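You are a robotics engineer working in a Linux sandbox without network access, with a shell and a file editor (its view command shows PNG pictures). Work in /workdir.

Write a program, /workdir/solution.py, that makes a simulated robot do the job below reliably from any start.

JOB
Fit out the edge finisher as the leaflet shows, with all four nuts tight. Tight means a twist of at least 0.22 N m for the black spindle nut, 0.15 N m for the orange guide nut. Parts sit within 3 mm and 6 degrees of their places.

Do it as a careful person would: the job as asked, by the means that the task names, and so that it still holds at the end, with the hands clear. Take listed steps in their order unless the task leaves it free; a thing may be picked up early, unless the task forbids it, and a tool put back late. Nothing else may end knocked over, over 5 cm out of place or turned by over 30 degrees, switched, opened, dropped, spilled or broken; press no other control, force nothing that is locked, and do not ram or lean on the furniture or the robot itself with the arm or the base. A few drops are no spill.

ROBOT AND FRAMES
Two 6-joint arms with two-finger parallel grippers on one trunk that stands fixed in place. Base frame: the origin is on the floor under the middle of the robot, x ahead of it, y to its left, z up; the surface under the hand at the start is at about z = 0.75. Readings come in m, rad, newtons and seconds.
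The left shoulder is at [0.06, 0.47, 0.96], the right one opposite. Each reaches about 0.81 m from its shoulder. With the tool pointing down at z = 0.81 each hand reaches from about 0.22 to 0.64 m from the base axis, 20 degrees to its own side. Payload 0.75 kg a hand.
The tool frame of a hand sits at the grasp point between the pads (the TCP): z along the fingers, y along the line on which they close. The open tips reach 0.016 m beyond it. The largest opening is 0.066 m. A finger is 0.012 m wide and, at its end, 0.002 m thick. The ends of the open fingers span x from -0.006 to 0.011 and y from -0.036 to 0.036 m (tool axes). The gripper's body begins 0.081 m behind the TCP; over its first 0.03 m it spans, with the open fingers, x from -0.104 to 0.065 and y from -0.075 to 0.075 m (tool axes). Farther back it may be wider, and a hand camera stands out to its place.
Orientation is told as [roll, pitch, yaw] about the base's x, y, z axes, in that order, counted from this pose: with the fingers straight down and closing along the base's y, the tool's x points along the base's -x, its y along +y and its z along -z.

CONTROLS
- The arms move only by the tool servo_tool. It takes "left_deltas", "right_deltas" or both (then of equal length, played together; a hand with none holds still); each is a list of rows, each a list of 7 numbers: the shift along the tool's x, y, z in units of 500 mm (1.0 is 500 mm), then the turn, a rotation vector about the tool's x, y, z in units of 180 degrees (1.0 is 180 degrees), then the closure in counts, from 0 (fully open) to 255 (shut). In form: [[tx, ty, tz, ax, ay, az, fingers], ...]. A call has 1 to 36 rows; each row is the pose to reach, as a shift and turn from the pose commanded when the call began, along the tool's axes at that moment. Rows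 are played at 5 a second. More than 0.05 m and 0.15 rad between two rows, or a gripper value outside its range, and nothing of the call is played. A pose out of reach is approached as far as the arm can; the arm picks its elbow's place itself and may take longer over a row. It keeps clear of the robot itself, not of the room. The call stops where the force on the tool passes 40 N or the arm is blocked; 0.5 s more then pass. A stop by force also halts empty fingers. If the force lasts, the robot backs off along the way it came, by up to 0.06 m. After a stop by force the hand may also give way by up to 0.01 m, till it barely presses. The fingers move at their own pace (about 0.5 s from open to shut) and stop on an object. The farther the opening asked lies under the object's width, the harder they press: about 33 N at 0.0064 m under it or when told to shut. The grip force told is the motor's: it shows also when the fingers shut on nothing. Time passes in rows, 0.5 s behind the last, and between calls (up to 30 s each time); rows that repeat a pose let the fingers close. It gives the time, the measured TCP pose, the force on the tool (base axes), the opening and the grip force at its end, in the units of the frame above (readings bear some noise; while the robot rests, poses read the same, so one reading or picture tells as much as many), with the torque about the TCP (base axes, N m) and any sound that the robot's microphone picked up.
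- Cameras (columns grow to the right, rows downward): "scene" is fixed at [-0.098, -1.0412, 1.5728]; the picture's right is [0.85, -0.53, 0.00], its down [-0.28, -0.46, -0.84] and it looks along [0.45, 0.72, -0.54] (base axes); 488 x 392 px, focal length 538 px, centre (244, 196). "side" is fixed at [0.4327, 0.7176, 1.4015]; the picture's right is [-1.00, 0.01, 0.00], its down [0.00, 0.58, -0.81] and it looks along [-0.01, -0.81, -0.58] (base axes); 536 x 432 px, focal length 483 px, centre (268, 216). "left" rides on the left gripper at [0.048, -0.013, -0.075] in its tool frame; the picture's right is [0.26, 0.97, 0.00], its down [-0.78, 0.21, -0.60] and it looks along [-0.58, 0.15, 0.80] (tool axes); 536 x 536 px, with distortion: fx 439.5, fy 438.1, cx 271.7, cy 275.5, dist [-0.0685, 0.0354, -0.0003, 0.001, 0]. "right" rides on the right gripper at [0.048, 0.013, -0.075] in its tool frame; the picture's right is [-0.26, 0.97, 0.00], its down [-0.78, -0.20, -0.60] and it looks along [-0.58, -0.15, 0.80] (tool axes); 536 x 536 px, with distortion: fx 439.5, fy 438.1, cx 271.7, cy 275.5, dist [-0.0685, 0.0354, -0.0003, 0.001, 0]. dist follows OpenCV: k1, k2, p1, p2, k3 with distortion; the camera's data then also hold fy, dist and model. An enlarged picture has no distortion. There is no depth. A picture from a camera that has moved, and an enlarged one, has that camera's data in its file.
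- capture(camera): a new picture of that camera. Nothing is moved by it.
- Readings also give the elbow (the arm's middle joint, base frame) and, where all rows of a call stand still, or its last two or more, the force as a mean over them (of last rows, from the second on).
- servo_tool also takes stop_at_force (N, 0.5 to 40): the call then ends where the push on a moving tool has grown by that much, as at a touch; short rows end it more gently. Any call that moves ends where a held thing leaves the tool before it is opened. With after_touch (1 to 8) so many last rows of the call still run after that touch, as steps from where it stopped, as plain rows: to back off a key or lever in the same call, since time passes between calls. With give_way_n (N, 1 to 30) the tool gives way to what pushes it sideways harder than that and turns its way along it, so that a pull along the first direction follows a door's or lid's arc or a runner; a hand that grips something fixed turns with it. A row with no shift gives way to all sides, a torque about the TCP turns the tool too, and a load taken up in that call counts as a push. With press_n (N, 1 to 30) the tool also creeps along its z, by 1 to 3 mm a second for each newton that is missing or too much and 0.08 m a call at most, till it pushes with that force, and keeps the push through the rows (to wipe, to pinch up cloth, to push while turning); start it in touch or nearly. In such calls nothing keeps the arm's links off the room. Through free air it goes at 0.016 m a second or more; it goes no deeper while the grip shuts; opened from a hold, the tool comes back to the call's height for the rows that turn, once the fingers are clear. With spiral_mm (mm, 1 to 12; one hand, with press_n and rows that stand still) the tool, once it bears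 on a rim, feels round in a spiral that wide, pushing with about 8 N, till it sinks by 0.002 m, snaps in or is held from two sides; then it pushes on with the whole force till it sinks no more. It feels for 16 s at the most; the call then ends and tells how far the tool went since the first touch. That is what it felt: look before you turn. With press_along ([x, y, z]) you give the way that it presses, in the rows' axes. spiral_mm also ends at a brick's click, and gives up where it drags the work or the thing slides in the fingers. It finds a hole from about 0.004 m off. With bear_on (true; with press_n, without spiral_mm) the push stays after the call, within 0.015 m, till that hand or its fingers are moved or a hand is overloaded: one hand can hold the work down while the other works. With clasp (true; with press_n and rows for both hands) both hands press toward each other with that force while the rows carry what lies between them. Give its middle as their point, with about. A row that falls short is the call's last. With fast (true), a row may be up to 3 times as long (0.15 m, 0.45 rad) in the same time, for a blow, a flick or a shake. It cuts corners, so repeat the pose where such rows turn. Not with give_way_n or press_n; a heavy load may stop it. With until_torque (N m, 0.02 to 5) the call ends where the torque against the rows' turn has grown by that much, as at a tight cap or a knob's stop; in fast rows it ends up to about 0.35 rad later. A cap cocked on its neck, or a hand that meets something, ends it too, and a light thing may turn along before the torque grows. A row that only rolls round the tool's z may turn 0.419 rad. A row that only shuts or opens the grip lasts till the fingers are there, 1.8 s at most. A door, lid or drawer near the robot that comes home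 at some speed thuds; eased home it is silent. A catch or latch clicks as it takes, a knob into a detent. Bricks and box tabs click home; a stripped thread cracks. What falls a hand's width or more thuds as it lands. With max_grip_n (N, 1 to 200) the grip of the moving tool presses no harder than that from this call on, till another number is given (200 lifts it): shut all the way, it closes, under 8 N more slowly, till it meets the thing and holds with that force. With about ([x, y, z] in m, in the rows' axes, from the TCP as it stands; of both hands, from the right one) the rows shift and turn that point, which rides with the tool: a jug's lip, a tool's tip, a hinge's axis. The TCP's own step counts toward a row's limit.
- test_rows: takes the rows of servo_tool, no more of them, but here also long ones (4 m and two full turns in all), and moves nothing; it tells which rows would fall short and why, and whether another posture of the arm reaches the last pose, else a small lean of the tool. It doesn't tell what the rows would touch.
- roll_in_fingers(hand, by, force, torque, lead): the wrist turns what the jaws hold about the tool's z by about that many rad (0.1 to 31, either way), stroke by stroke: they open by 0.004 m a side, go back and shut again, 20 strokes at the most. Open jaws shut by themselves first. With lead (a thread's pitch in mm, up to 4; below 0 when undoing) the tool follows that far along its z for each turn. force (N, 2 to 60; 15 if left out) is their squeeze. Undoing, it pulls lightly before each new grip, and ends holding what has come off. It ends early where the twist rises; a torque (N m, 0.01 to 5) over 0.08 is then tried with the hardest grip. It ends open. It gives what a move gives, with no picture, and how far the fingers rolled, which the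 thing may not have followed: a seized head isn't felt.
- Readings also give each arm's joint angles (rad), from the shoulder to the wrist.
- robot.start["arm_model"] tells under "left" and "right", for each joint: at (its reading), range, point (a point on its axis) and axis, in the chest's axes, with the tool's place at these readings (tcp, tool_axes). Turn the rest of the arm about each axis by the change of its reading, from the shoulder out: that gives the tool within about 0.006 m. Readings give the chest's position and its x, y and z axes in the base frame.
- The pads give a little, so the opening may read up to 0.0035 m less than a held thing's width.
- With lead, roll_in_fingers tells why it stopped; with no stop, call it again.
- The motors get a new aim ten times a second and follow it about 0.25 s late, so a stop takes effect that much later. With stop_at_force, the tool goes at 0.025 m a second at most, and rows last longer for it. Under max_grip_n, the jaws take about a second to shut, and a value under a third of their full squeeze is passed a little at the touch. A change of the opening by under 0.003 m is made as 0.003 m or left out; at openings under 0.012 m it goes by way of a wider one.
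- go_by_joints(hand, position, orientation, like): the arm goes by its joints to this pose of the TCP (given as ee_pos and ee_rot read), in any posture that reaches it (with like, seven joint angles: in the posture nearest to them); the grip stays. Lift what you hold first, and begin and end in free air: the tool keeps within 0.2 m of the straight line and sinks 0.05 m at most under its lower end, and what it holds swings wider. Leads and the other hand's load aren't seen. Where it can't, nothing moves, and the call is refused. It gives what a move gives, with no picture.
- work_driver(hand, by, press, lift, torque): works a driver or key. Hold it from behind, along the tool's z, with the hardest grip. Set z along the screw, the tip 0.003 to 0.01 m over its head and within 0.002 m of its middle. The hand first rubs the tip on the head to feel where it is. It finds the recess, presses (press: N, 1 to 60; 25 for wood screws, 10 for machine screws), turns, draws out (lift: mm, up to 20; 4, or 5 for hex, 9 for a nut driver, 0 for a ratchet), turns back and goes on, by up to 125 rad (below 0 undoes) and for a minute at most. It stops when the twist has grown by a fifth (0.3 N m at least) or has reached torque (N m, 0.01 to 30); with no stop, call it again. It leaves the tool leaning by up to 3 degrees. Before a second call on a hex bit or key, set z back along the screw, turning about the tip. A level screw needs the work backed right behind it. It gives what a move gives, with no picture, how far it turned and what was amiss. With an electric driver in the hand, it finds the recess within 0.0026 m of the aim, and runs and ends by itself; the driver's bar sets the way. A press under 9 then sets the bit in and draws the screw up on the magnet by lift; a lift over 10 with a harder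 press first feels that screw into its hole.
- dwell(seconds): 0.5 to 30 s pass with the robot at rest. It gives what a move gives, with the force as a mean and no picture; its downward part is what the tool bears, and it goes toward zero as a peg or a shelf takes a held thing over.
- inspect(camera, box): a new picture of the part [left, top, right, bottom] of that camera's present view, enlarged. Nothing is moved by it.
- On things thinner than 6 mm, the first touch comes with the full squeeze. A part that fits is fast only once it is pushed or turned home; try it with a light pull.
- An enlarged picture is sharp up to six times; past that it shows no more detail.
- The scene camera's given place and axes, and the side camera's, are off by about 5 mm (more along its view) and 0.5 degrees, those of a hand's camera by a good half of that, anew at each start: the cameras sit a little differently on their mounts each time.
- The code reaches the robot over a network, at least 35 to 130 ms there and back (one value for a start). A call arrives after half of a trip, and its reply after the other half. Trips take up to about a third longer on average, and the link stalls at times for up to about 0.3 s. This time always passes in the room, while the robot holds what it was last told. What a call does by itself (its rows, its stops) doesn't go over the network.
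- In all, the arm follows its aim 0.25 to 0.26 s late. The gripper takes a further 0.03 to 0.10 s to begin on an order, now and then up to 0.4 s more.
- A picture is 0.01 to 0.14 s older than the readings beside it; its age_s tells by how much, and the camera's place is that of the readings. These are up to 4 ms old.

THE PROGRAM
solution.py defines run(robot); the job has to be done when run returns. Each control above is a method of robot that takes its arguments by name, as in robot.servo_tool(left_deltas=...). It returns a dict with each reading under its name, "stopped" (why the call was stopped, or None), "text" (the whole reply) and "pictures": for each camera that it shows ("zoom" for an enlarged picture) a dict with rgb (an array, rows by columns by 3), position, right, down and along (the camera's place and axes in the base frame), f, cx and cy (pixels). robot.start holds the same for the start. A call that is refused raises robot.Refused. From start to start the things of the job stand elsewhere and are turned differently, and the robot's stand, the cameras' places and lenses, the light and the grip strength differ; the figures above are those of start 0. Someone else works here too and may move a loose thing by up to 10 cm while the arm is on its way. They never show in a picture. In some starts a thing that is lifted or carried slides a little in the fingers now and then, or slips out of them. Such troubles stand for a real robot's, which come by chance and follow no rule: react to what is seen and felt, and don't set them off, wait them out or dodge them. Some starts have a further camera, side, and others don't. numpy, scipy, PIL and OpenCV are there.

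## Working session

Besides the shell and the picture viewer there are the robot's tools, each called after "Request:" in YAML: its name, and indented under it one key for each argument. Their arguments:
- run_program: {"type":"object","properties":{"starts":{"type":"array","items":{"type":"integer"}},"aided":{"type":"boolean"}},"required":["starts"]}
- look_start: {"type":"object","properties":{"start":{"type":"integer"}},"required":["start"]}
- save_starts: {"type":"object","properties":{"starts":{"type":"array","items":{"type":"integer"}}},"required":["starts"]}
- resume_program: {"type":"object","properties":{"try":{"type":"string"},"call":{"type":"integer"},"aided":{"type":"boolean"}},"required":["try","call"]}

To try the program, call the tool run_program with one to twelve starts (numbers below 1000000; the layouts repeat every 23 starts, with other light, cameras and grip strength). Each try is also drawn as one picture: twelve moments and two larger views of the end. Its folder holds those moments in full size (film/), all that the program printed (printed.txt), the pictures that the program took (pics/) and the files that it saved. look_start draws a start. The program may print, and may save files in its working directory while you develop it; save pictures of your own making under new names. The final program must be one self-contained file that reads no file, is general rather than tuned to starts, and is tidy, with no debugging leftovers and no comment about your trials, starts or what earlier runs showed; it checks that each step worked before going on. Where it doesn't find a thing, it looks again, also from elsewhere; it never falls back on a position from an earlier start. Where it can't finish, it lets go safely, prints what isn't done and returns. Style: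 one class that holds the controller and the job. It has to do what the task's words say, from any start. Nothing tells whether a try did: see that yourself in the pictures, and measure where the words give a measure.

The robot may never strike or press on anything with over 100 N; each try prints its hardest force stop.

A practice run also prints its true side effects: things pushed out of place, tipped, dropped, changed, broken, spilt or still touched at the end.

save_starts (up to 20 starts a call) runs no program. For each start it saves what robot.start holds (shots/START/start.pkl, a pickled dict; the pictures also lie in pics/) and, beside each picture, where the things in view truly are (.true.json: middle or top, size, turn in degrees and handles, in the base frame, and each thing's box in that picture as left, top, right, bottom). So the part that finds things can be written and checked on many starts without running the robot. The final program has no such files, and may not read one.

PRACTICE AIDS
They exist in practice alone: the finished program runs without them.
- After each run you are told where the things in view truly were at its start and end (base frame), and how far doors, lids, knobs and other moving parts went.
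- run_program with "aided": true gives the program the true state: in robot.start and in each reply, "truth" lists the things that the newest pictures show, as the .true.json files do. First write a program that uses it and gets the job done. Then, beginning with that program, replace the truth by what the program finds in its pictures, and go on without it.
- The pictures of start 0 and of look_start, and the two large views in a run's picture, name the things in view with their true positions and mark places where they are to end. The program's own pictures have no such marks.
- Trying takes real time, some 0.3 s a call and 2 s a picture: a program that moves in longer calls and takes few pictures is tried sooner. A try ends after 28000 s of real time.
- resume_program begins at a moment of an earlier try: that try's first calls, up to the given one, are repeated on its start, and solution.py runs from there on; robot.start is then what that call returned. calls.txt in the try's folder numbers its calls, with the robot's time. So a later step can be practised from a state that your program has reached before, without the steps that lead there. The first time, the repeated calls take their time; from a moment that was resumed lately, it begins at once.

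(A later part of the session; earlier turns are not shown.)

```bash
cd /workdir; cut -c1-220 runs/062_start88/o.txt | tail -70; ls runs/062_start88 | tail -50 | tr '\n' ' '
```

```text
#328    let go at [ 11.9 -50.4   1.6] tilt [0.4 0.5] F [-5.0, -4.0, 1.0]
#334    gauge d [-1.   0.2 -0.1] [0.  0.2 0. ] share 0.71 at [ 11.3 -50.5  -0.1] tilt [0.1 0.1] w 46.1 ([0.557, -0.04, 0.806], 116.0, 0)
SAVED mid4.pkl at call 334
Setback: there is no room to take the drum to where it is needed.
#340    gauge d [ 0.3 -0.8 -3.5] [ 0.   0.1 -0. ] share 0.10 at [12.  49.2  5.5] tilt [ 0.1 -0.1] w 50.1 ([0.684, 0.107, 0.771], -16.0, 0)
#342    gauge d [-1.7  0.1  3.1] [ 0.1  0.2 -0. ] share 0.12 at [11.  51.2 27.1] tilt [ 0.1 -0.2] w 50.1 ([0.684, 0.107, 0.771], -16.0, 0)
#344    gauge d [-2.7 -0.3  1.8] [-0.2  0.1 -0. ] share 0.14 at [ 9.9 51.5 40.8] tilt [0.2 0.1] w 50.1 ([0.684, 0.107, 0.771], -16.0, 0)
#346    gauge d [12.3  7.  -3.7] [-0.3  1.  -0. ] share 0.37 at [26.1 47.5 50.3] tilt [ 1.  -0.4] w 50.1 ([0.684, 0.107, 0.771], -16.0, 0)
#348    gauge d [-2.5 -0.3  0.3] [-0.  -0.3 -0. ] share 0.26 at [10.1 51.4 69.3] tilt [-0.2  0.2] w 50.1 ([0.684, 0.107, 0.771], -16.0, 0)
#368    follow off move [-1.2 -1.5 10.3] q2 0.49
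#381    follow off move [ 9.9  3.  -3.6] q2 0.47
#387    follow off move [ 8.9  8.3 -3.9] q2 0.48
#392 STOCK missing [] [] weakest [('burnisher', 2.44), ('orange nut', 2.53), ('felt', 2.54)]
Setback: there is no room to take the drum to where it is needed.
#397    gauge d [ 5.1  1.1 -2.8] [0.3 0.1 0. ] share 0.10 at [16.8 47.6  6.2] tilt [-0.1 -0.3] w 65.9 ([0.684, 0.107, 0.771], -16.0, 0)
#399    gauge d [1.8 0.7 0. ] [-0.   0.3  0. ] share 0.11 at [14.  49.4 24. ] tilt [ 0.2 -0.1] w 65.9 ([0.684, 0.107, 0.771], -16.0, 0)
#401    gauge d [-0.7  2.7  0.8] [-0.3 -0.1 -0. ] share 0.17 at [13.4 52.5 39.8] tilt [0.2 0.3] w 65.9 ([0.684, 0.107, 0.771], -16.0, 0)
#403    gauge d [-2.4  3.   0.9] [-0.1 -0.   0. ] share 0.31 at [12.3 53.8 54.9] tilt [-0.   0.1] w 65.9 ([0.684, 0.107, 0.771], -16.0, 0)
#405    gauge d [ 1.2 -1.7  0.3] [ 0.9 -0.5  0. ] share 0.26 at [12.  48.  69.3] tilt [-0.9 -0.4] w 65.9 ([0.684, 0.107, 0.771], -16.0, 0)
#416    follow off move [ 2.7 -0.9  7.6] q2 0.46
#425    follow off move [-0.5  1.4  6.1] q2 0.47
#438    follow off move [ 7.6  4.2 -5. ] q2 0.49
#444    follow off move [10.  11.7 -2. ] q2 0.39
#447    follow off move [-1.4 -1.7  9.7] q2 0.46
#449 STOCK missing [] [] weakest [('burnisher', 2.44), ('felt', 2.52), ('orange nut', 2.54)]
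Setback: there is no room to take the drum to where it is needed.
#454    gauge d [0.  0.3 2. ] [0.1 0.1 0. ] share 0.09 at [12.4 50.2 11. ] tilt [ 0.  -0.1] w 65.9 ([0.684, 0.107, 0.771], -16.0, 0)
#456    gauge d [-2.   3.1  2.4] [ 0.2 -0.2  0. ] share 0.11 at [12.7 53.7 26.4] tilt [-0.3 -0. ] w 65.9 ([0.684, 0.107, 0.771], -16.0, 0)
#458    gauge d [-4.  -1.5  2.6] [-0.1  0.1  0. ] share 0.13 at [ 8.2 51.4 41.6] tilt [0.2 0. ] w 65.9 ([0.684, 0.107, 0.771], -16.0, 0)
#460    gauge d [-0.4  4.4  0.6] [ 0.1 -0.2  0. ] share 0.33 at [14.7 53.6 54.6] tilt [-0.3  0.1] w 65.9 ([0.684, 0.107, 0.771], -16.0, 0)
#462    gauge d [ 5.1  0.7 -1. ] [ 0.5  0.4 -0. ] share 0.26 at [16.6 47.2 68. ] tilt [-0.1 -0.6] w 65.9 ([0.684, 0.107, 0.771], -16.0, 0)
#473    follow off move [  4.   -0.7 -11.4] q2 0.50
#495    follow off move [7.9 3.5 7.2] q2 0.42
#501    follow off move [ 5.4  9.1 -1.6] q2 0.43
#504    follow off move [-0.7 -0.2  9.3] q2 0.42
#506 STOCK missing [] [] weakest [('burnisher', 2.46), ('orange nut', 2.5), ('felt', 2.51)]
Setback: there is no room to take the drum to where it is needed.
#511    gauge d [-2.4  0.2 -0.6] [ 0.1 -0.3  0. ] share 0.09 at [10.5 51.6  8.4] tilt [-0.3  0.1] w 65.9 ([0.684, 0.107, 0.771], -16.0, 0)
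#513    gauge d [ 0.5 -0.7  2.7] [ 0.2  0.2 -0. ] share 0.12 at [12.2 49.2 26.7] tilt [ 0.  -0.3] w 65.9 ([0.684, 0.107, 0.771], -16.0, 0)
#515    gauge d [ 2.2  3.8 -1. ] [-0.5  0.1  0. ] share 0.16 at [16.3 51.5 38. ] tilt [0.4 0.4] w 65.9 ([0.684, 0.107, 0.771], -16.0, 0)
#517    gauge d [-2.5  3.3  1.5] [-0.6 -0.1 -0. ] share 0.29 at [12.4 54.1 55.5] tilt [0.3 0.5] w 65.9 ([0.684, 0.107, 0.771], -16.0, 0)
#519    gauge d [ 3.5 -1.   0.5] [-0.4  0.2  0. ] share 0.27 at [14.2 47.  69.5] tilt [0.4 0.2] w 65.9 ([0.684, 0.107, 0.771], -16.0, 0)
#539    follow off move [-0.4 -0.9  7.3] q2 0.46
#552    follow off move [ 7.5  1.3 -0.3] q2 0.49
#558    follow off move [ 7.1  6.5 -1.5] q2 0.47
#563 STOCK missing [] [] weakest [('burnisher', 2.46), ('felt', 2.51), ('orange nut', 2.52)]
Setback: there is no room to take the drum to where it is needed.
#568    gauge d [ 1.7  0.4 -1. ] [ 0.   0.4 -0. ] share 0.09 at [13.8 49.2  8. ] tilt [ 0.3 -0.3] w 65.9 ([0.684, 0.107, 0.771], -16.0, 0)
#570    gauge d [-0.3 -0.1 -2.8] [-0.3  0.3  0. ] share 0.12 at [11.9 50.1 21.2] tilt [0.4 0.1] w 65.9 ([0.684, 0.107, 0.771], -16.0, 0)
#572    gauge d [-1.   2.9  0.3] [-0.3 -0.5 -0. ] share 0.13 at [13.3 52.9 39.3] tilt [-0.2  0.5] w 65.9 ([0.684, 0.107, 0.771], -16.0, 0)
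#574    gauge d [-0.8  1.5 -0.9] [-0.2 -0.1 -0. ] share 0.26 at [12.5 51.7 53.1] tilt [0.  0.3] w 65.9 ([0.684, 0.107, 0.771], -16.0, 0)
#576    gauge d [ 1.3  1.6 -1. ] [ 0.2  0.8 -0. ] share 0.29 at [14.2 50.3 68. ] tilt [ 0.4 -0.7] w 65.9 ([0.684, 0.107, 0.771], -16.0, 0)
#609    follow off move [ 8.2  3.3 -3.3] q2 0.49
#615    follow off move [ 4.1 12.5 -0.7] q2 0.41
#620 STOCK missing [] [] weakest [('burnisher', 2.42), ('orange nut', 2.51), ('felt', 2.54)]
Setback: there is no room to take the drum to where it is needed.
Stopped: the drum could not be fitted to the short spindle.
Not done: the drum on the short spindle.
Not done: the burnisher on the long spindle.
Not done: the spacer on the long spindle.
Not done: the felt on the long spindle.
Not done: the collar on the short spindle.
Not done: the collar on the long spindle.
Not done: the black nut on the short spindle.
Not done: the black nut on the long spindle.
Not done: the guide on the studs.
Not done: the orange nut on the left stud.
Not done: the orange nut on the right stud.
follow errors mean [0.28 0.33 0.15] sd [2.46 2.31 3.19] 208
overtravel [[0.7, 2.2, 3.1, 3.2], [0.8, 3.0, 3.5, 3.6]]
o_0116.jpg o_0166.jpg o_0174.jpg o_0181.jpg o_0196.jpg o_0204.jpg o_0210.jpg o_0219.jpg o_0226.jpg o_0238.jpg o_0246.jpg o_0252.jpg o_0258.jpg o_0270.jpg o_0283.jpg o_0292.jpg o_0298.jpg o_0304.jpg o_0311.jpg o_0323.jpg o_0334.jpg o_0340.jpg o_0342.jpg o_0344.jpg o_0346.jpg o_0348.jpg o_0397.jpg o_0399.jpg o_0401.jpg o_0403.jpg o_0405.jpg o_0454.jpg o_0456.jpg o_0458.jpg o_0460.jpg o_0462.jpg o_0511.jpg o_0513.jpg o_0515.jpg o_0517.jpg o_0519.jpg o_0568.jpg o_0570.jpg o_0572.jpg o_0574.jpg o_0576.jpg pics printed.txt solution.py state.pkl 
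```

```bash
cd /workdir; cat src/00_head.py; cat src/45_plan.py
```

```text
"""Fit out the edge finisher as its leaflet shows.

Lengths are in mm, angles in rad. Poses are 4 x 4 matrices. "World" is the robot's base frame as the
hand cameras see it. A hand's pose is that of its tip frame: the tool's axes, midway between the
ends of the fingers.
"""
from collections import namedtuple
from functools import partial
from types import SimpleNamespace

import cv2
import numpy as np
from scipy.spatial.transform import Rotation

HANDS = ("left", "right")
JOINTS = [0, 1, 3, 4, 5, 6]            # the entries of a joint reading that move
UP = np.array([0.0, 0.0, 1.0])
TOOL_DOWN = np.diag([-1.0, 1.0, -1.0])
TABLE = 750.0
WRIST = 200.0                          # from the wrist's centre to the tool's grasp point
ARM_LENGTH = 606.0                     # from the shoulder to the wrist's centre
REACH = 600.0                          # farthest that centre is sent from the shoulder
UPPER_ARM_SLOPE = 0.19                 # the shoulder's joint lets the upper arm point no lower
WRIST_BEND = 0.33                      # a straighter wrist would whirl round at the least turn
TRUNK = 150.0                          # a hand stays ahead of this x
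BLOCKED = 14.0                         # fingers that lag this far behind their aim have met something
LOOKOUT_HEIGHT = 1035.0
OPEN = 66.0
TIP = np.array([3.5, 0.0, 16.0])       # the ends of the fingers in the tool frame
FINGER_END = np.array([4.9, 2.2, 0.0]) # the half sizes of the shut fingers' end

# The machine's frame: in the middle of its top plate, x toward its back, y to the left.
PLATE_HEIGHT = 52.0
PLATE = (81.4, 126.6)
BODY = (85.0, 130.0)
POSTS = {                              # x, y, radius, height
    "short spindle": (12.2, 50.0, 5.0, 74.0),
    "long spindle": (12.2, -50.0, 5.0, 94.0),
    "left stud": (-59.8, 95.0, 3.0, 25.6),
    "right stud": (-59.8, -95.0, 3.0, 25.6),
}
ROUND_SOCKET = (58.2, 103.0, 21.7, 13.5)
SQUARE_SOCKET = (60.1, -106.0, 14.7, 16.0)
SITES = {**POSTS, "round socket": ROUND_SOCKET, "square socket": SQUARE_SOCKET, "studs": (-59.8, 0.0, 3.0, 25.6)}
FITTINGS = {                           # x, y, half sizes and top of the room that they are left
    "switch": (-89.0, -98.0, 7.0, 17.0, -12.0),
    "cord": (102.0, 60.0, 18.0, 4.0, -26.0),
}
PITCH = {"black nut": 1.5, "orange nut": 1.0}
TIGHT = {"black nut": 0.22, "orange nut": 0.15}    # N m
WRIST_FRICTION = 0.06                  # N m; it shows in the readings of the twist

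# A part's frame lies in the middle of its underside. Its radius is half its width if it is not round.
# The face of its top ends in a bevel that drops to the rim; the mouth is the radius of its hole at the top.
Shape = namedtuple("Shape", "radius height face rim drop mouth")
PARTS = {
    "collar": Shape(16.0, 9.0, 15.2, 16.0, 0.85, 6.25),
    "drum": Shape(21.4, 42.0, 20.45, 21.38, 1.05, 6.25),
    "burnisher": Shape(23.8, 32.0, 23.0, 24.0, 1.2, 6.25),
    "spacer": Shape(11.0, 12.0, 10.2, 11.0, 0.85, 6.25),
    "felt": Shape(27.0, 18.0, 25.0, 27.0, 2.0, 6.25),
    "black nut": Shape(17.0, 16.0, 16.05, 0.0, 0.0, 5.95),
    "orange nut": Shape(12.5, 16.0, 11.5, 0.0, 0.0, 3.95),
    "jar": Shape(16.5, 40.0, 16.0, 17.0, 1.15, 0.0),
    "wax": Shape(10.0, 55.0, 9.65, 0.0, 0.5, 0.0),
    "guide": Shape(12.0, 12.0, 11.9, 0.0, 0.1, 4.0),
}
NECKS = {"black nut": (10.0, 4.0), "orange nut": (7.0, 4.0)}       # the radius and height of a nut's narrow foot
GUIDE_HALF_LENGTH = 110.0
GUIDE_HOLE = 95.0
GRIPS = {                              # how far above a part's underside the fingers may end, the best first
    "collar": (2.5,), "drum": (17.0, 26.0, 34.0), "burnisher": (13.0, 24.0), "spacer": (3.5,), "felt": (6.0, 10.0),
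    "black nut": (5.0, 9.0), "orange nut": (5.0, 9.0), "jar": (21.0, 34.0), "wax": (29.0, 43.0), "guide": (3.5,),
}
OFF_MIDDLE = {"guide": (0, 15, -15, 30, -30)}     # and how far ahead of its middle
FULL_GRIP = 200.0                      # N, as a limit on the squeeze
SQUEEZE = {"felt": 7.0}                # the limit for what is soft
LEANS = (0.0, 0.1, 0.2, 0.3, 0.4, 0.5, 0.6, -0.15, -0.3)
RAKE_LEANS = (0.4, 0.6)                # for taking the guide by one end, to push things with the other
STAND_OFF = 7.0                        # how far behind such a thing it is set down
DIRECTIONS = np.arange(24) * np.pi / 12
SLACK = 4.0                            # the least gap between an open finger and a part
EASY = 5.0                             # a grasp that costs more is worth moving the part beforehand

# Colours, counted from that of the table's wood: ranges of log brightness, log red / green, log green / blue.
WOOD = ((-0.9, 0.35), (-0.05, 0.05), (-0.09, 0.09))
BENCH = ((-0.5, 0.15), (-0.24, -0.19), (-0.36, -0.3))
DARK = ((-1.3, -0.4), (-0.22, -0.13), (-0.35, -0.24))
CREAM = ((0.15, 0.7), (-0.2, -0.11), (-0.28, -0.17))
YELLOW = ((-0.7, 0.6), (-0.1, 0.1), (0.2, 0.6))
TINTS = {
    "collar": ((-0.3, 1.0), (-0.24, -0.13), (-0.37, -0.24)),
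    "drum": DARK,
    "burnisher": ((-1.1, -0.1), (-0.08, 0.35), (-0.3, -0.09)),
    "spacer": YELLOW,
    "felt": CREAM,
    "black nut": DARK,
    "orange nut": ((-0.6, 0.2), (0.2, 0.5), (0.1, 0.9)),
    "jar": ((-0.7, 0.2), (-0.8, -0.33), (-1.0, -0.52)),
    "wax": YELLOW,
    "guide": CREAM,
}
SIDES = {                              # where a side differs from that: its colour, and from what height to what
    "drum": (((-1.2, -0.3), (0.5, 0.9), (-0.1, 0.2)), 0.0, 42.0),
    "burnisher": (((-1.9, -0.6), (0.1, 0.5), (-0.25, 0.15)), 0.0, 32.0),
    "jar": (TINTS["jar"], 28.0, 40.0),
    "black nut": (((-1.3, -0.45), (-0.2, -0.06), (-0.33, -0.12)), 4.0, 16.0),
    "orange nut": (TINTS["orange nut"], 4.0, 16.0),
}

# The job: each part with its place in the machine's frame, in the leaflet's order.
Step = namedtuple("Step", "kind site seat")
STEPS = [
    Step("jar", "round socket", 0.0), Step("wax", "square socket", 0.0),
    Step("collar", "short spindle", 0.0), Step("collar", "long spindle", 0.0),
    Step("drum", "short spindle", 9.0), Step("burnisher", "long spindle", 9.0),
    Step("spacer", "long spindle", 41.0),
    Step("felt", "long spindle", 53.0),
    Step("collar", "short spindle", 51.0), Step("collar", "long spindle", 71.0),
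    Step("black nut", "short spindle", 60.0), Step("black nut", "long spindle", 80.0),
    Step("guide", "studs", 0.0),
    Step("orange nut", "left stud", 12.0), Step("orange nut", "right stud", 12.0),
]

ATTEMPTS = 6                           # at each step
RESCUES = 16                           # how often parts may be moved to handier places
FARTHEST = 290.0                       # how far behind the machine's middle parts are looked for
MAP = (380, 480)                       # half the size of the maps of the table, which lie in the machine's frame


class Setback(Exception):
    """A step did not work out."""


# ---------------------------------------------------------------------------------------- geometry

def turn(vector):
    return cv2.Rodrigues(np.asarray(vector, float).reshape(3))[0]


def turn_vector(rotation):
    return Rotation.from_matrix(rotation).as_rotvec()


def pose(rotation=None, position=(0, 0, 0)):
    result = np.eye(4)
    result[:3, 3] = position
    if rotation is not None:
        result[:3, :3] = rotation
    return result


def inverse(p):
    return pose(p[:3, :3].T, -p[:3, :3].T @ p[:3, 3])


def apply(p, points):
    return np.asarray(points, float) @ p[:3, :3].T + p[:3, 3]


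def shifted(p, shift):
    return pose(p[:3, :3], p[:3, 3] + shift)


def nudge(step):
    """The pose of a small shift and turn, given as six numbers."""
    return pose(turn(step[3:]), step[:3])


def difference(a, b):
    """The shift and turn from a to b, in a's axes."""
    relative = inverse(a) @ b
    return np.r_[relative[:3, 3], turn_vector(relative[:3, :3])]


def between(a, b, share):
    return a @ nudge(difference(a, b) * share)


def steps_between(a, b, shift, angle):
    """How many steps of this size at most lead from one pose to another."""
    step = difference(a, b)
    return int(max(np.linalg.norm(step[:3]) / shift, np.linalg.norm(step[3:]) / angle)) + 1


def attitude(yaw, lean):
    """Fingers closing level, leaning from straight down toward the direction yaw."""
    return turn(UP * yaw) @ turn([0, -lean, 0]) @ TOOL_DOWN


def wrap(angle, period=2 * np.pi):
    return (angle + period / 2) % period - period / 2


def toppled(p):
    return p[2, 2] < 0.6


def levelled(p, z):
    """The same place and heading, at this height, quite upright or else quite flat."""
    axis = along(heading(p[:, 2])) if toppled(p) else UP
    side = np.cross(axis, p[:3, 0]) / np.linalg.norm(np.cross(axis, p[:3, 0]))
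    return pose(np.column_stack([np.cross(side, axis), side, axis]), (p[0, 3], p[1, 3], z))


def summit(kind, p):
    """The point of a part's surface that lies above its middle."""
    radius, height = PARTS[kind][:2]
    return apply(p, UP * height / 2) + UP * (radius if toppled(p) else height / 2)


def dot(a, b):
    return (a * b).sum(-1)


def heading(vector):
    return float(np.arctan2(vector[1], vector[0]))


def along(angle):
    return np.array([np.cos(angle), np.sin(angle), 0.0])


def lattice(extent, steps):
    """Points that fill a box of these half sizes round the origin."""
    axes = [np.arange(-round(half / step), round(half / step) + 1) * step for half, step in np.broadcast(extent, steps)]
    return np.stack(np.meshgrid(*axes, indexing="ij"), -1).reshape(-1, len(axes))


SPOTS = lattice(MAP, 2.0).reshape(MAP[0] + 1, MAP[1] + 1, 2)       # the cells of the coarser maps


def segment(a, b, count):
    """Points on a straight edge, with its direction."""
    a, b = np.asarray(a, float), np.asarray(b, float)
    share = (np.arange(count) + 0.5) / count
    return a + share[:, None] * (b - a), np.tile((b - a) / np.linalg.norm(b - a), (count, 1))


def arc(centre, radius, z, start, end, count):
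    """Points on a level arc, with its direction."""
    angle = start + (np.arange(count) + 0.5) / count * (end - start)
    cos, sin = np.cos(angle), np.sin(angle)
    points = np.stack([centre[0] + radius * cos, centre[1] + radius * sin, np.full(count, z)], 1)
    return points, np.stack([-sin, cos, np.zeros(count)], 1)


def cylinder_outline(eye, centre, radius, low, high, count):
    """The near foot, a side, the far rim and the other side of an upright cylinder."""
    offset = eye[:2] - centre[:2]
    middle = heading(offset)
    half = np.arccos(min(radius / max(np.linalg.norm(offset), 1e-6), 0.999))
    first, second = (np.asarray(centre[:2]) + radius * along(middle + s * half)[:2] for s in (1, -1))
    side = max(2, int((high - low) / 4))
    return [arc(centre, radius, low, middle - half, middle + half, count),
            segment([*first, low], [*first, high], side),
            arc(centre, radius, high, middle + half, middle - half + 2 * np.pi, count),
            segment([*second, high], [*second, low], side)]


def box_outline(eye, centre, half, low, high, spacing):
    """The outline of an upright box, and the near edges of its top."""
    corners = [np.asarray(centre[:2]) + np.multiply(half, s) for s in ((1, -1), (1, 1), (-1, 1), (-1, -1))]
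    facing = [(eye[:2] - c) @ along(i * np.pi / 2)[:2] > 0 for i, c in enumerate(corners)]
    outline, creases = [], []
    for i, a in enumerate(corners):
        b = corners[(i + 1) % 4]
        count = max(2, int(np.linalg.norm(b - a) / spacing))
        z, following = (low if facing[k % 4] else high for k in (i, i + 1))
        outline.append(segment([*a, z], [*b, z], count))
        if facing[i]:
            creases.append(segment([*a, high], [*b, high], count))
        if following != z:
            outline.append(segment([*b, z], [*b, following], max(2, int((high - low) / spacing))))
    return outline, creases


def gather(edges):
    """Join (edge, polarity) pairs. Polarity: 1 lighter inside, -1 darker inside, 0 any contrast."""
    return (np.vstack([e[0] for e, _ in edges]), np.vstack([e[1] for e, _ in edges]),
            np.concatenate([np.full(len(e[0]), p) for e, p in edges]))


def hidden(points, eye, centre, radius, low, high):
    """Which points an upright cylinder hides from the eye."""
    rays = eye - points
    rise = np.where(np.abs(rays[:, 2]) < 1e-6, 1e-6, rays[:, 2])
    first, last = (np.clip((z - points[:, 2]) / rise, 0, 1) for z in (low, high))
    nearest = ((np.asarray(centre[:2]) - points[:, :2]) * rays[:, :2]).sum(1) / ((rays[:, :2] ** 2).sum(1) + 1e-9)
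    nearest = np.clip(nearest, first, last)
    gap = np.linalg.norm(points[:, :2] + nearest[:, None] * rays[:, :2] - centre[:2], axis=1)
    return (gap < radius) & (last > first)


def behind_machine(points, eye):
    """Which points the machine's body hides from the eye."""
    rays = eye - points
    rays[np.abs(rays) < 1e-6] = 1e-6
    low, high = ((corner - points) / rays for corner in ((-BODY[0], -BODY[1], -PLATE_HEIGHT), (*BODY, 0)))
    return np.maximum(np.minimum(low, high).max(-1), 0) < np.maximum(low, high).min(-1)


def disc(radius):
    return cv2.getStructuringElement(cv2.MORPH_ELLIPSE, (2 * radius + 1, 2 * radius + 1))


def agreement(tints, ranges):
    """How well colours lie within these ranges, from 0 to 1."""
    excess = [np.maximum(low - tint, tint - high) / softness
              for tint, (low, high), softness in zip(cv2.split(tints.astype("f4")), ranges, (0.15, 0.04, 0.05))]
    return np.clip(1 - np.max(excess, 0), 0, 1)


def sample(image, pixels):
    return cv2.remap(image, pixels[..., 0].astype("f4"), pixels[..., 1].astype("f4"), cv2.INTER_LINEAR,
                     borderMode=cv2.BORDER_REPLICATE)



    # -------------------------------------------------------------------------------------- planning

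    @staticmethod
    def grasp(kind, lean, height, ahead=0.0, cant=0.0):
        """The fingers' pose on a part, in its frame. With cant, one finger ends higher than the other."""
        height += 3.4 * abs(np.sin(lean)) - PARTS[kind].radius * abs(cant)
        ahead += min(PARTS[kind].height - height, 12) / 2 * np.tan(lean)
        return pose(turn((cant, 0, 0)) @ attitude(0, lean), (ahead, 0, height))

    @staticmethod
    def side_grasps(kind, most):
        """Grasps that lean so far from a part's axis that they can take it lying; their costs."""
        return [(pose(attitude(0, side * lean), (3 * side, 0, height + 3.4 * np.sin(lean))), rank + lean)
                for side in (1, -1) for lean in np.arange(0.4, most + 0.05, 0.1) for rank, height in enumerate(GRIPS[kind])]

    def rate(self, hand, width, tips, relief, lift=0.0, load=np.empty((0, 3))):
        """The costs of these poses of the fingers, at this opening and with these points held, and the room that they have."""
        cost = (self.strain(hand, tips) + self.strain(hand, pose(None, UP * lift) @ tips)) / 2
        room, possible = np.zeros(cost.shape), np.isfinite(cost)
        if possible.any():
            room[possible] = self.clearance(relief, tips[possible], np.vstack([self.hand_points(hand, width), load]))
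        return np.where(room > 1.5, cost + (np.maximum(10 - room, 0) / 3) ** 2, np.inf), room

    def berths(self, kind, place, relief, lift=50.0, gaps=(0,), grasps=None):
        """For each hand and grasp, the best way for it to face a part at this place or a small gap above."""
        count, radius = 2 if toppled(place) else {"wax": 4, "guide": 2}.get(kind, 36), PARTS[kind].radius
        places = np.array([place @ pose(turn(UP * 2 * np.pi * k / count), UP * gap) for gap in gaps for k in range(count)])
        grasps = grasps or [(self.grasp(kind, lean, height, ahead), (lean / 0.2) ** 2 / 2 + rank + abs(ahead) / 15)
                            for lean in LEANS for rank, height in enumerate(GRIPS[kind]) for ahead in OFF_MIDDLE.get(kind, [0])]
        tips = self.machine @ places @ np.array([grasp for grasp, _ in grasps])[:, None]
        result = []
        for hand in HANDS:
            costs, rooms = self.rate(hand, 2 * (radius + SLACK), tips, relief, lift)
            for (grasp, effort), cost, room in zip(grasps, costs + np.repeat(gaps, count) / 3, rooms):
                k = cost.argmin()
                result.append(SimpleNamespace(hand=hand, grasp=grasp, place=places[k], cost=cost[k] + effort,
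                                              width=2 * (radius + np.clip(SLACK + 0.6 * (room[k] - 4), SLACK, 9))))
        return result

    def site_berths(self, step):
        x, y, _, top = SITES[step.site]
        low = top - 4 if step.kind in PITCH else step.seat
        gaps = (0,) if step.kind == "guide" else (0, 5, 10)
        return self.berths(step.kind, pose(turn(UP * np.pi / 2), (x, y, low)), self.relief(), top + 12 - low, gaps)

    def free_spots(self, kind, relief, shunned=()):
        """Some places on the bare table, near the robot and far from the shunned parts, where a part can stand."""
        taken = (relief > -PLATE_HEIGHT).astype("u1")
        if kind == "guide":
            taken = cv2.dilate(taken, np.ones((1, 2 * int(GUIDE_HALF_LENGTH) - 50), "u1"))
        spots = lattice((80, 400, 0), 10) + (340, 0, TABLE)
        places = apply(inverse(self.machine), spots)
        room = cv2.distanceTransform(1 - taken, cv2.DIST_L2, 5)[self.cells(places)] - PARTS[kind].radius
        score = np.where(room > 16, np.minimum(room, 35) - np.abs(spots[:, 1]) / 10 - np.abs(spots[:, 0] - 300) / 10, -np.inf)
        for part in shunned:
            score -= np.maximum(150 - np.linalg.norm((places - part.place[:3, 3])[:, :2], axis=1), 0) * 2
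        for _ in range(6):
            best = score.argmax()
            if np.isfinite(score[best]):
                yield pose(turn(UP * np.pi / 2), places[best])
            score[np.linalg.norm(spots - spots[best], axis=1) < 55] = -np.inf

    def stops(self, kind, relief, grasps, gaps=(0,), shunned=()):
        """For each free spot, the ways to put a part there in these grasps: upright, or on its side to be stood up next."""
        radius, height = PARTS[kind][:2]
        for spot in self.free_spots(kind, relief, shunned):
            yield self.berths(kind, spot, relief, gaps=gaps, grasps=grasps)
            for side in (1, -1) if kind != "guide" else ():
                place = spot @ pose(turn((0, side * np.pi / 2, 0)), (-side * height / 2, 0, radius))
                onward = min(way.cost for way in self.berths(kind, place, relief, grasps=self.side_grasps(kind, 1.0)))
                yield self.berths(kind, place, relief, grasps=[(grasp, effort + 3 * EASY + min(onward, 50)) for grasp, effort in grasps])

    def plan(self, kind, goals, grasps=None):
        """The cheapest move of a part toward one of these goals: straight there, or to where another grasp can take it on."""
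        def cheapest(part, sources, goals, further=0.0):
            source, goal = min(zip(sources, goals), key=lambda pair: pair[0].cost + pair[1].cost)
            return SimpleNamespace(part=part, source=source, goal=goal, final=not further, cost=source.cost + goal.cost + further)

        relief, parts = self.relief(), [part for part in self.loose if part.kind == kind]
        if not parts:
            raise Setback(f"no {kind} is to be seen")
        plans = [cheapest(part, self.berths(kind, part.place, self.relief(part), grasps=grasps), goals) for part in parts]
        if min(plan.cost for plan in plans) > EASY:
            sources = [(part, self.berths(kind, part.place, self.relief(part))) for part in parts]
            for spot in self.free_spots(kind, relief):
                stops = self.berths(kind, spot, relief)
                onward = cheapest(None, self.berths(kind, spot, relief, grasps=grasps) if grasps else stops, goals)
                plans += [cheapest(*source, stops, onward.cost + EASY) for source in sources]
        best = min(plans, key=lambda plan: plan.cost)
        if np.isinf(best.cost):
            raise Setback(f"there is no room to take the {kind} to where it is needed")
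        return best

    def hardship(self, part, place):
        """What it will cost to take a part from this place when the last turn of its kind has come."""
        last = max(index for index, step in enumerate(STEPS) if step.kind == part.kind)
        parts = [SimpleNamespace(kind=kind, place=pose(turn(UP * np.pi / 2), (*SITES[site][:2], seat))) for kind, site, seat in STEPS[:last]]
        parts += [other for other in self.loose if other.kind in [step.kind for step in STEPS[last + 1:]]]
        return min(way.cost for way in self.berths(part.kind, place, self.relief(part, parts)))

    def pinches(self, part, relief):
        """Ways to take a part that is hard to get at: also by its very top, off its middle and askew."""
        if toppled(part.place):
            return self.rightings(part, relief)
        kind = part.kind
        grasps = [(self.grasp(kind, lean, height, ahead, cant), (lean / 0.25) ** 2 / 2 + rank + ahead / 4 + 10 * abs(cant))
                  for lean in np.arange(0, 1.2, 0.03) for rank, height in enumerate(GRIPS[kind])
                  for ahead in ((0, 5, 9) if height > 30 else (0,)) for cant in lattice([0.3 * (height > 30)], 0.1)[:, 0]]
        return self.berths(kind, part.place, relief, grasps=grasps)

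    def rightings(self, part, relief):
        """Ways to take a toppled part in a grasp in which it can be put down better. Some parts have a right way up."""
        kind, grasps = part.kind, self.side_grasps(part.kind, 1.6)
        stops, ways = [[way.cost for way in ways] for ways in self.stops(kind, relief, grasps)], []
        for place in (part.place, part.place @ pose(turn((np.pi, 0, 0)), UP * PARTS[kind].height))[:1 + (kind not in ("jar", *NECKS))]:
            for way, *costs in zip(self.berths(kind, place, relief, grasps=grasps), *stops):
                way.cost += min(costs, default=np.inf)
                ways.append(way)
        return ways

    @staticmethod
    def lowest_corner(tip):
        return -np.sign(tip[2, :3].round(6)) * FINGER_END

    def slides(self, part, place, relief, hand, tips, efforts, angle, width=0, load=np.empty((0, 3))):
        """Ways to slide a part in one direction, with the fingers at one of these poses, to where it is easy to take."""
        def gap(place):
            return min(free[self.cells(centre)] - radius for centre, radius, *_ in self.cylinders(part.kind, place))

        free, costs = cv2.distanceTransform((relief == -PLATE_HEIGHT).astype("u1"), cv2.DIST_L2, 5), efforts
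        front, back = (apply(place, (end * GUIDE_HOLE * (part.kind == "guide"), 0, 0)) for end in (1, -1))
        for length in range(0, 201, 20):
            shift = length * along(angle)
            trailing = pose(turn(UP * heading(front + shift - back)), front + shift) @ pose(None, -apply(inverse(place), front))
            if gap(trailing) < min(gap(place), 7) - 1.5:
                return
            costs = np.maximum(costs, efforts + self.rate(hand, width, self.machine @ pose(None, shift) @ tips, relief, 40, load)[0])
            tips, efforts, costs = (values[costs < np.inf] for values in (tips, efforts, costs))
            if not len(tips):
                return
            if length >= 40:
                yield SimpleNamespace(hand=hand, place=place, tip=tips[costs.argmin()], shift=shift,
                                      cost=costs.min() + length / 80 + self.hardship(part, trailing))

    def drags(self, part, relief):
        """Ways to pull a part with a corner of the shut fingers in its hole. A tall part would tip."""
        shape = PARTS[part.kind]
        if not shape.mouth or shape.height > 1.5 * shape.radius:
            return
        hole = np.array([GUIDE_HOLE * (part.kind == "guide"), 0, shape.height - 3])
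        angles = np.array([(yaw, lean, roll) for yaw in np.arange(0, 6.25, 0.1)
                           for lean in np.arange(0.35, 1.06, 0.05) for roll in (-1, -0.5, 0, 0.5, 1)])
        grasps = [pose(attitude(yaw, lean) @ turn(UP * roll), hole) for yaw, lean, roll in angles]
        grasps = np.array([grasp @ pose(None, -self.lowest_corner(grasp)) for grasp in grasps])
        efforts = (np.maximum(angles[:, 1] - 0.6, 0) / 0.15) ** 2 + np.abs(angles[:, 2])
        for place in (part.place, part.place @ pose(turn(UP * np.pi)))[:1 + (part.kind == "guide")]:
            for hand in HANDS:
                best = (self.rate(hand, 0, self.machine @ place @ grasps, relief, 40)[0] + efforts).argsort()[:30]
                for angle in DIRECTIONS:
                    yield from self.slides(part, place, relief, hand, place @ grasps[best], efforts[best], angle)

    def rake_grasps(self):
        return [(self.grasp("guide", lean, GRIPS["guide"][0], 22 - GUIDE_HALF_LENGTH), 0) for lean in RAKE_LEANS]

    @staticmethod
    def rods(kind):
        """Poses of the guide in which its end, or for a low part a side near that, is about to push along x; their costs."""
        radius, height = PARTS[kind][:2]
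        end = lattice((12, 12, 6), 1.0) + (GUIDE_HALF_LENGTH - 12, 0, 6)
        rods, efforts = [], []
        for face in [np.eye(3)] + [turn((0, np.pi / 2, 0)) @ turn((k * np.pi / 2, 0, 0)) for k in range(4) if height < 20]:
            for slope, spin in lattice((0.2, 1.2), (0.1, 0.15)) + (0.5, 0):
                rotation = turn((0, slope, 0)) @ turn((spin, 0, 0)) @ face
                points = end @ rotation.T
                lift = np.clip(height - 12, 1.5, 3.5) - points[:, 2].min()
                points = points[points[:, 2] + lift < height]
                touch = points[points[:, 0] > points[:, 0].max() - 0.7].mean(0)
                for aside in (-3.5, 0, 3.5):
                    rods.append(pose(rotation, (-radius - STAND_OFF - touch[0], aside - touch[1], lift)))
                    efforts.append(abs(aside) / 3 + 2 * (face[0, 0] < 0.5) + spin ** 2)
        return np.array(rods), np.array(efforts)

    def rakes(self, part, relief):
        """For each hand and grasp of the guide, the best way to push a part with it."""
        rods, efforts = self.rods(part.kind)
        outline = lattice((GUIDE_HALF_LENGTH, 12, 6), (10, 6, 6)) + 6 * UP
        for hand in HANDS:
            for grasp, _ in self.rake_grasps():
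                ways = [SimpleNamespace(cost=np.inf)]
                for angle in DIRECTIONS:
                    tips = pose(turn(UP * angle), part.place[:3, 3]) @ rods @ grasp
                    ways += self.slides(part, part.place, relief, hand, tips, efforts, angle, 24, apply(inverse(grasp), outline))
                yield min(ways, key=lambda way: way.cost)

    def way_out(self, part, relief):
        """The cost of the best way to move a part that is hard to get at, and the action for it."""
        upright = not toppled(part.place)
        options = [(way.cost, partial(self.pinch, part, way)) for way in self.pinches(part, relief)]
        options += [(way.cost, partial(self.drag, part, way)) for way in self.drags(part, relief)] if upright else []
        if min(cost for cost, _ in options) > 2 * EASY and upright and part.kind != "guide":
            ways = list(self.rakes(part, relief))
            options.append((min(way.cost for way in ways) + EASY, partial(self.rake, part, ways)))
        return min(options, key=lambda option: option[0])

    def plan_rescue(self, part):
        """What to do now if a part would be hard to take later on: move it, or first a neighbour that is in the way."""
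        hardship = self.hardship(part, part.place)
        if hardship < EASY + 2:
            return None
        cost, rescue = self.way_out(part, self.relief(part))
        nearest = sorted(self.loose, key=lambda other: np.linalg.norm((other.place - part.place)[:2, 3]))
        for count in range(1, min(len(nearest), 4)) if min(cost, hardship) > 3 * EASY else ():
            if self.way_out(part, self.relief(parts=self.fitted + nearest[count + 1:]))[0] < min(cost, hardship) - EASY:
                way = min(self.pinches(nearest[count], self.relief(nearest[count])), key=lambda way: way.cost)
                if way.cost < np.inf:
                    return partial(self.pinch, nearest[count], way, [part])
        return rescue if cost < hardship - 1 else None

    def plan_strokes(self, nut, seat):
        """The hand, its grasp and the falling run of yaws that turn a nut farthest in one stroke."""
        relief, options = self.relief(nut), []
        seated = pose(None, (*nut.place[:2, 3], seat))
        for hand, arm in self.arm.items():
            yaws = heading(apply(inverse(self.machine), arm.shoulder) * -1 + seated[:3, 3]) + np.arange(2.4, -2.45, -0.1)
            for lean in (0.0, 0.1, 0.2, 0.3, 0.4, 0.5):
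                grasp = self.grasp(nut.kind, lean, GRIPS[nut.kind][0])
                tips = np.array([self.machine @ seated @ pose(turn(UP * yaw)) @ grasp for yaw in yaws])
                cost, room = self.rate(hand, 2 * (PARTS[nut.kind].radius + SLACK), tips, relief, nut.place[2, 3] - seat)
                good = np.r_[False, (cost < 7) & (room > 4), False]
                for first, last in np.flatnonzero(np.diff(good)).reshape(-1, 2):
                    options.append(SimpleNamespace(hand=hand, grasp=grasp, yaws=yaws[first:last],
                                                   worth=(last - first - 1) * (1 - 1.2 * lean) / (1 + cost[first:last].mean() / 8)))
        if not options:
            raise Setback(f"there is no room to turn the {nut.kind}")
        return max(options, key=lambda option: option.worth)
```

```bash
cd /workdir; cut -c1-200 runs/062_start88/o.txt | head -56; cat src/60_job.py
```

```text
#23    follow off learn_arm [ 1.6  1.  -7. ] q2 0.50
#87    follow off move [-0.   1.   7.2] q2 0.49
#100    follow off move [ 10.3   4.1 -15.9] q2 0.48
#106    follow off move [ 8.5 10.7 -1.2] q2 0.41
#109    follow off move [ 1.5 -1.3  6.1] q2 0.44
#111 STOCK missing [] [] weakest [('burnisher', 2.44), ('jar', 2.47), ('wax', 2.5)]
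SAVED mid.pkl at call 111
#111 RESCUE pinch drum left at [109.  93.] cost 16.0 lean 0.64 head -0.60 cant -0.30 [12.8  0.  29.4]
#116    locate d [ 5.9 -3.9 -0. ] [-0.  0.  0.] share 0.19 at [113.8  88.5 -52. ] tilt [0. 0.] w 51.0 ([0.684, 0.107, 0.771], -16.0, 0)
Setback: the drum is no longer where it was.
#137    follow off move [-0.4 -0.1 16.7] q2 0.44
#150    follow off move [ 7.4  1.1 -2.3] q2 0.50
#156    follow off move [ 4.5  9.2 -1.5] q2 0.46
#159    follow off move [-1.2 -0.3  6.5] q2 0.49
#161 STOCK missing [] [] weakest [('burnisher', 2.43), ('jar', 2.49), ('wax', 2.5)]
#161 PLAN jar left lean 0.40 z 22.3 from [  7. 238.] yaw -0.70 w 51 c 2.2 to [ 58. 103.   0.] yaw -0.70 c 2.3 
#166    locate d [-0.5 -0.5 -0.3] [-0.   0.2 -0. ] share 0.62 at [  6.7 237.5 -52.3] tilt [ 0.2 -0.1] w 51.0 ([0.553, 0.248, 0.77], -150.0, 0)
#174    see_hold d [ 2.1  1.3 -0.4] [ 0.  -0.4  0. ] share 0.73 at [  8.4 237.7 -29.7] tilt [-0.3  0.2] w 32.5 ([0.553, 0.249, 0.794], -150.0, 0)
#181    see_hold d [ 0.  0. -0.] [ 0.1  0.1 -0. ] share 0.71 at [ 59.  102.8  22.6] tilt [ 0.3 -0.3] w 32.5 ([0.603, 0.113, 0.845], -150.0, 1)
#183    sight [-0.27 -0.05  0.02] [-0.01  0.02  0.05]
#194    sink left 0.3 in 5 F [12.0, -6.0, -1.0] [ 57.7 102.9   6.9]
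#196    see_hold d [-0.9 -0.5  0.5] [-0.5  0.3 -0. ] share 0.71 at [ 56.8 103.1   7.3] tilt [0.2 0.5] w 32.5 ([0.602, 0.114, 0.83], -150.0, 0)
#199    sink left -0.3 in 3 F [12.0, -8.0, -1.0] [ 56.8 103.    0.7]
#199    let go at [ 56.8 103.    0.7] tilt [-0.3  0.7] F [12.0, -8.0, -1.0]
#204    gauge d [-0.6 -0.3 -0. ] [0.1 0.5 0. ] share 0.67 at [ 57.6 103.1  -0. ] tilt [ 0.3 -0.4] w 51.5 ([0.603, 0.113, 0.822], -150.0, 0)
SAVED mid1.pkl at call 204
#204 PLAN wax right lean 0.50 z 30.6 from [ 109. -289.] yaw -0.11 w 38 c 3.3 to [  60. -106.    0.] yaw -0.00 c 8.2 
#210    locate d [-1.4  0.6  0. ] [-0.1  0.   1. ] share 0.64 at [ 107.8 -288.2  -52. ] tilt [0.  0.1] w 37.9 ([0.654, -0.279, 0.777], -5.0, 0)
#219    see_hold d [ 2.5 -0.7  1.5] [-0.6 -2.3 -0.4] share 0.78 at [ 109.5 -291.   -27.4] tilt [-2.1  0.9] w 18.8 ([0.654, -0.281, 0.802], -5.0, 0)
#226    see_hold d [0.3 0.1 0.1] [ 0.  -0.2 -0.1] share 0.79 at [  61.2 -105.6   24. ] tilt [0.2 0.2] w 18.8 ([0.607, -0.096, 0.853], 1.0, 2)
#228    sight [0. 0. 0.] [0. 0. 0.]
#236    sink left -0.9 in 4 F [-6.0, -4.0, 0.0] [  59.2 -106.6    8.1]
#238    see_hold d [-1.   0.4  0.3] [0.4 0.5 0.2] share 0.71 at [  58.2 -106.2    8.4] tilt [1.1 0. ] w 18.8 ([0.606, -0.097, 0.837], 1.0, 3)
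#241    sink left 0.1 in 3 F [4.0, 4.0, 5.0] [  58.2 -106.2    1.1]
#241    let go at [  58.2 -106.2    1.1] tilt [ 0.9 -0.1] F [4.0, 4.0, 5.0]
#246    gauge d [-1.4  0.   0.9] [-0.  -0.7  0.7] share 0.72 at [  58.7 -106.     0.9] tilt [-0.7  0. ] w 28.8 ([0.605, -0.097, 0.829], 1.0, 0)
SAVED mid2.pkl at call 246
#246 PLAN collar left lean 0.40 z 3.8 from [ 91. 319.] yaw -0.17 w 50 c 2.0 to [12. 50.  0.] yaw -0.70 c 2.2 
#252    locate d [-0.4 -1.  -0.5] [-0.1  0.4  0. ] share 0.71 at [ 90.3 318.6 -52.5] tilt [0.4 0. ] w 51.5 ([0.637, 0.329, 0.754], -173.0, 0)
#258    see_hold d [ 0.7  0.6 -0.8] [0.1 0.1 0. ] share 0.85 at [ 90.8 320.  -28.5] tilt [0.2 0. ] w 30.1 ([0.636, 0.33, 0.779], -173.0, 0)
#270    see_hold d [-0.  -0.1  0.3] [-0.   0.1  0. ] share 0.82 at [12.  49.  83.6] tilt [ 0.5 -0. ] w 30.1 ([0.557, 0.059, 0.89], 157.0, 0)
#272    sight [ 0.02 -0.07 -0.13] [ 0.06  0.01 -0.01]
#281    sink left 0.1 in 6 F [10.0, -8.0, 0.0] [12.3 50.6 67. ]
#283    see_hold d [ 0.  -0.  -0.1] [ 0.1 -0.1  0. ] share 0.82 at [12.3 50.5 66.9] tilt [-0.3  0.1] w 30.1 ([0.557, 0.061, 0.874], 157.0, 0)
#287    sink left 0.6 in 3 F [-5.0, 2.0, 2.0] [12.3 49.5  1.6]
#287    let go at [12.3 49.5  1.6] tilt [-0.1  0.2] F [-5.0, 2.0, 2.0]
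#292    gauge d [-0.3 -0.3  0. ] [-0.  0.  0.] share 0.70 at [11.7 50.   0. ] tilt [ 0. -0.] w 50.1 ([0.557, 0.06, 0.806], 155.0, 0)
SAVED mid3.pkl at call 292
#292 PLAN collar right lean 0.50 z 4.1 from [-124.  -70.] yaw 0.17 w 50 c 3.8 to [ 12. -50.   0.] yaw 0.70 c 3.4 
#298    locate d [0.  0.3 0.2] [-0.  -0.1 -0. ] share 0.81 at [-124.   -69.6  -51.8] tilt [-0.1  0. ] w 49.8 ([0.421, -0.06, 0.754], 90.0, 0)
#304    see_hold d [ 0.4  0.3 -1.7] [0.1 1.1 0. ] share 0.85 at [-124.8  -70.9  -31.1] tilt [1.5 0.6] w 30.0 ([0.421, -0.062, 0.775], 86.0, 1)
#311    see_hold d [-0.3  0.1 -0.4] [0.  0.2 0. ] share 0.87 at [ 11.5 -50.5 101.5] tilt [0.3 0.4] w 30.0 ([0.556, -0.041, 0.908], 116.0, 0)
#313    sight [-0.33 -0.18 -0.26] [0.02 0.02 0.01]
#321    sink left 0.7 in 6 F [1.0, 1.0, 3.0] [ 13.  -49.6  87.4]
#323    see_hold d [-0.1  0.1 -0.4] [ 0.   0.1 -0. ] share 0.82 at [ 12.8 -49.6  87. ] tilt [0.1 0.2] w 30.0 ([0.558, -0.04, 0.893], 116.0, 0)
#328    sink left 0.6 in 4 F [-5.0, -4.0, 1.0] [ 11.9 -50.4   1.6]

    # ------------------------------------------------------------------------------------------- job

    def check_seat(self, step):
        """See that the part fitted last sits where it belongs. If it is stuck higher up, work it down, or else fit it anew."""
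        top = SITES[step.site][3]
        for attempt in range(4):
            part, way = self.fitted[-1], self.fitted[-1].way
            self.lookout(way.hand, part, way.grasp)
            above = self.gauge(way.hand, part, top - step.seat + 8)
            if above is None:
                break
            if above < 2.8:
                return
            self.fitted.pop()
            part.place = shifted(part.place, UP * above)
            self.ask_opening(way.hand, way.width)
            self.grip(way.hand, part, way.grasp)
            entered = attempt < 2 and part.place[2, 3] < top - 4
            self.bring_home(way, step, apply(self.machine, way.place[:3, 3]) if entered else self.enter(way, step))
        raise Setback(f"the {step.kind} does not sit at its place on the {step.site}")

    def prepare(self):
        """Move the parts that would be hard to take later on, while the machine still leaves room for that."""
        while self.rescues < RESCUES and (rescue := next(filter(None, map(self.plan_rescue, self.loose)), None)):
            self.rescues += 1
            try:
                rescue()
            except Setback as setback:
                self.note(setback)
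                self.clear_hands()
                self.survey()

    def clear_hands(self):
        """Empty both hands and take them out of the way."""
        for hand, arm in self.arm.items():
            if arm.held and not self.grips(hand, arm.held.kind):
                arm.held = None
            if arm.held:
                self.put_aside(hand)
            elif self.reading[hand + "_grasp_force"] > 3:
                self.set_opening(hand, self.opening(hand) + 2 * SLACK)
        for hand, arm in self.arm.items():
            if not arm.parked:
                self.park(hand)

    def find_on_site(self, step):
        """The step's part, in a list, if it shows on its site."""
        way = min(self.site_berths(step), key=lambda way: way.cost)
        part = SimpleNamespace(kind=step.kind, way=way, place=levelled(way.place, step.seat + 5 * (step.kind in PITCH)))
        self.lookout(way.hand, part, way.grasp)
        above = self.gauge(way.hand, part, SITES[step.site][3] - step.seat + 8, least=0.5)
        if above is None or part.place[2, 3] + above < step.seat - 3:
            return []
        if step.kind in PITCH:
            part.place[2, 3] += above
        return [part]

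    def recover(self, index):
        """After a setback, look anew where the parts are: first on the step's site, then on the table."""
        self.clear_hands()
        released = self.fitted[index:]
        del self.fitted[index:]
        self.fitted += self.find_on_site(STEPS[index])
        if STEPS[index].kind in self.survey() and len(self.fitted) == index:
            self.fitted += released

    def note(self, setback):
        """Tell of a setback, and keep the next attempts off the pose in which it came."""
        print(f"Setback: {setback}.")
        for hand, arm in self.arm.items():
            if not arm.parked:
                arm.troubles = [*arm.troubles[-2:], self.tip_pose(hand)]

    def do_step(self, index):
        step = STEPS[index]
        for attempt in range(ATTEMPTS):
            try:
                if attempt:
                    self.recover(index)
                if attempt or not index:
                    self.prepare()
                if len(self.fitted) == index:
                    way = self.fetch(step.kind, self.site_berths(step)).goal
                    self.bring_home(way, step, self.enter(way, step))
                return self.tighten(step) if step.kind in PITCH else self.check_seat(step)
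            except Setback as setback:
                self.note(setback)
        raise Setback(f"the {step.kind} could not be fitted to the {step.site}")

    def get_ready(self):
        for hand in HANDS:
            self.park(hand)
        self.find_machine()
        for hand in HANDS:
            self.learn_arm(hand)
        self.survey()

    def run(self):
        done = 0
        try:
            self.get_ready()
            while done < len(STEPS):
                self.do_step(done)
                done += 1
                for arm in self.arm.values():
                    arm.troubles = []
        except (Setback, self.robot.Refused) as setback:
            print(f"Stopped: {setback}.")
        try:
            self.clear_hands()
        except (Setback, self.robot.Refused) as setback:
            print(f"The hands could not be cleared: {setback}.")
        for step in STEPS[done:]:
            print(f"Not done: the {step.kind} on the {step.site}.")
        if done == len(STEPS):
            print("The edge finisher is fitted out and its four nuts are tight.")
```

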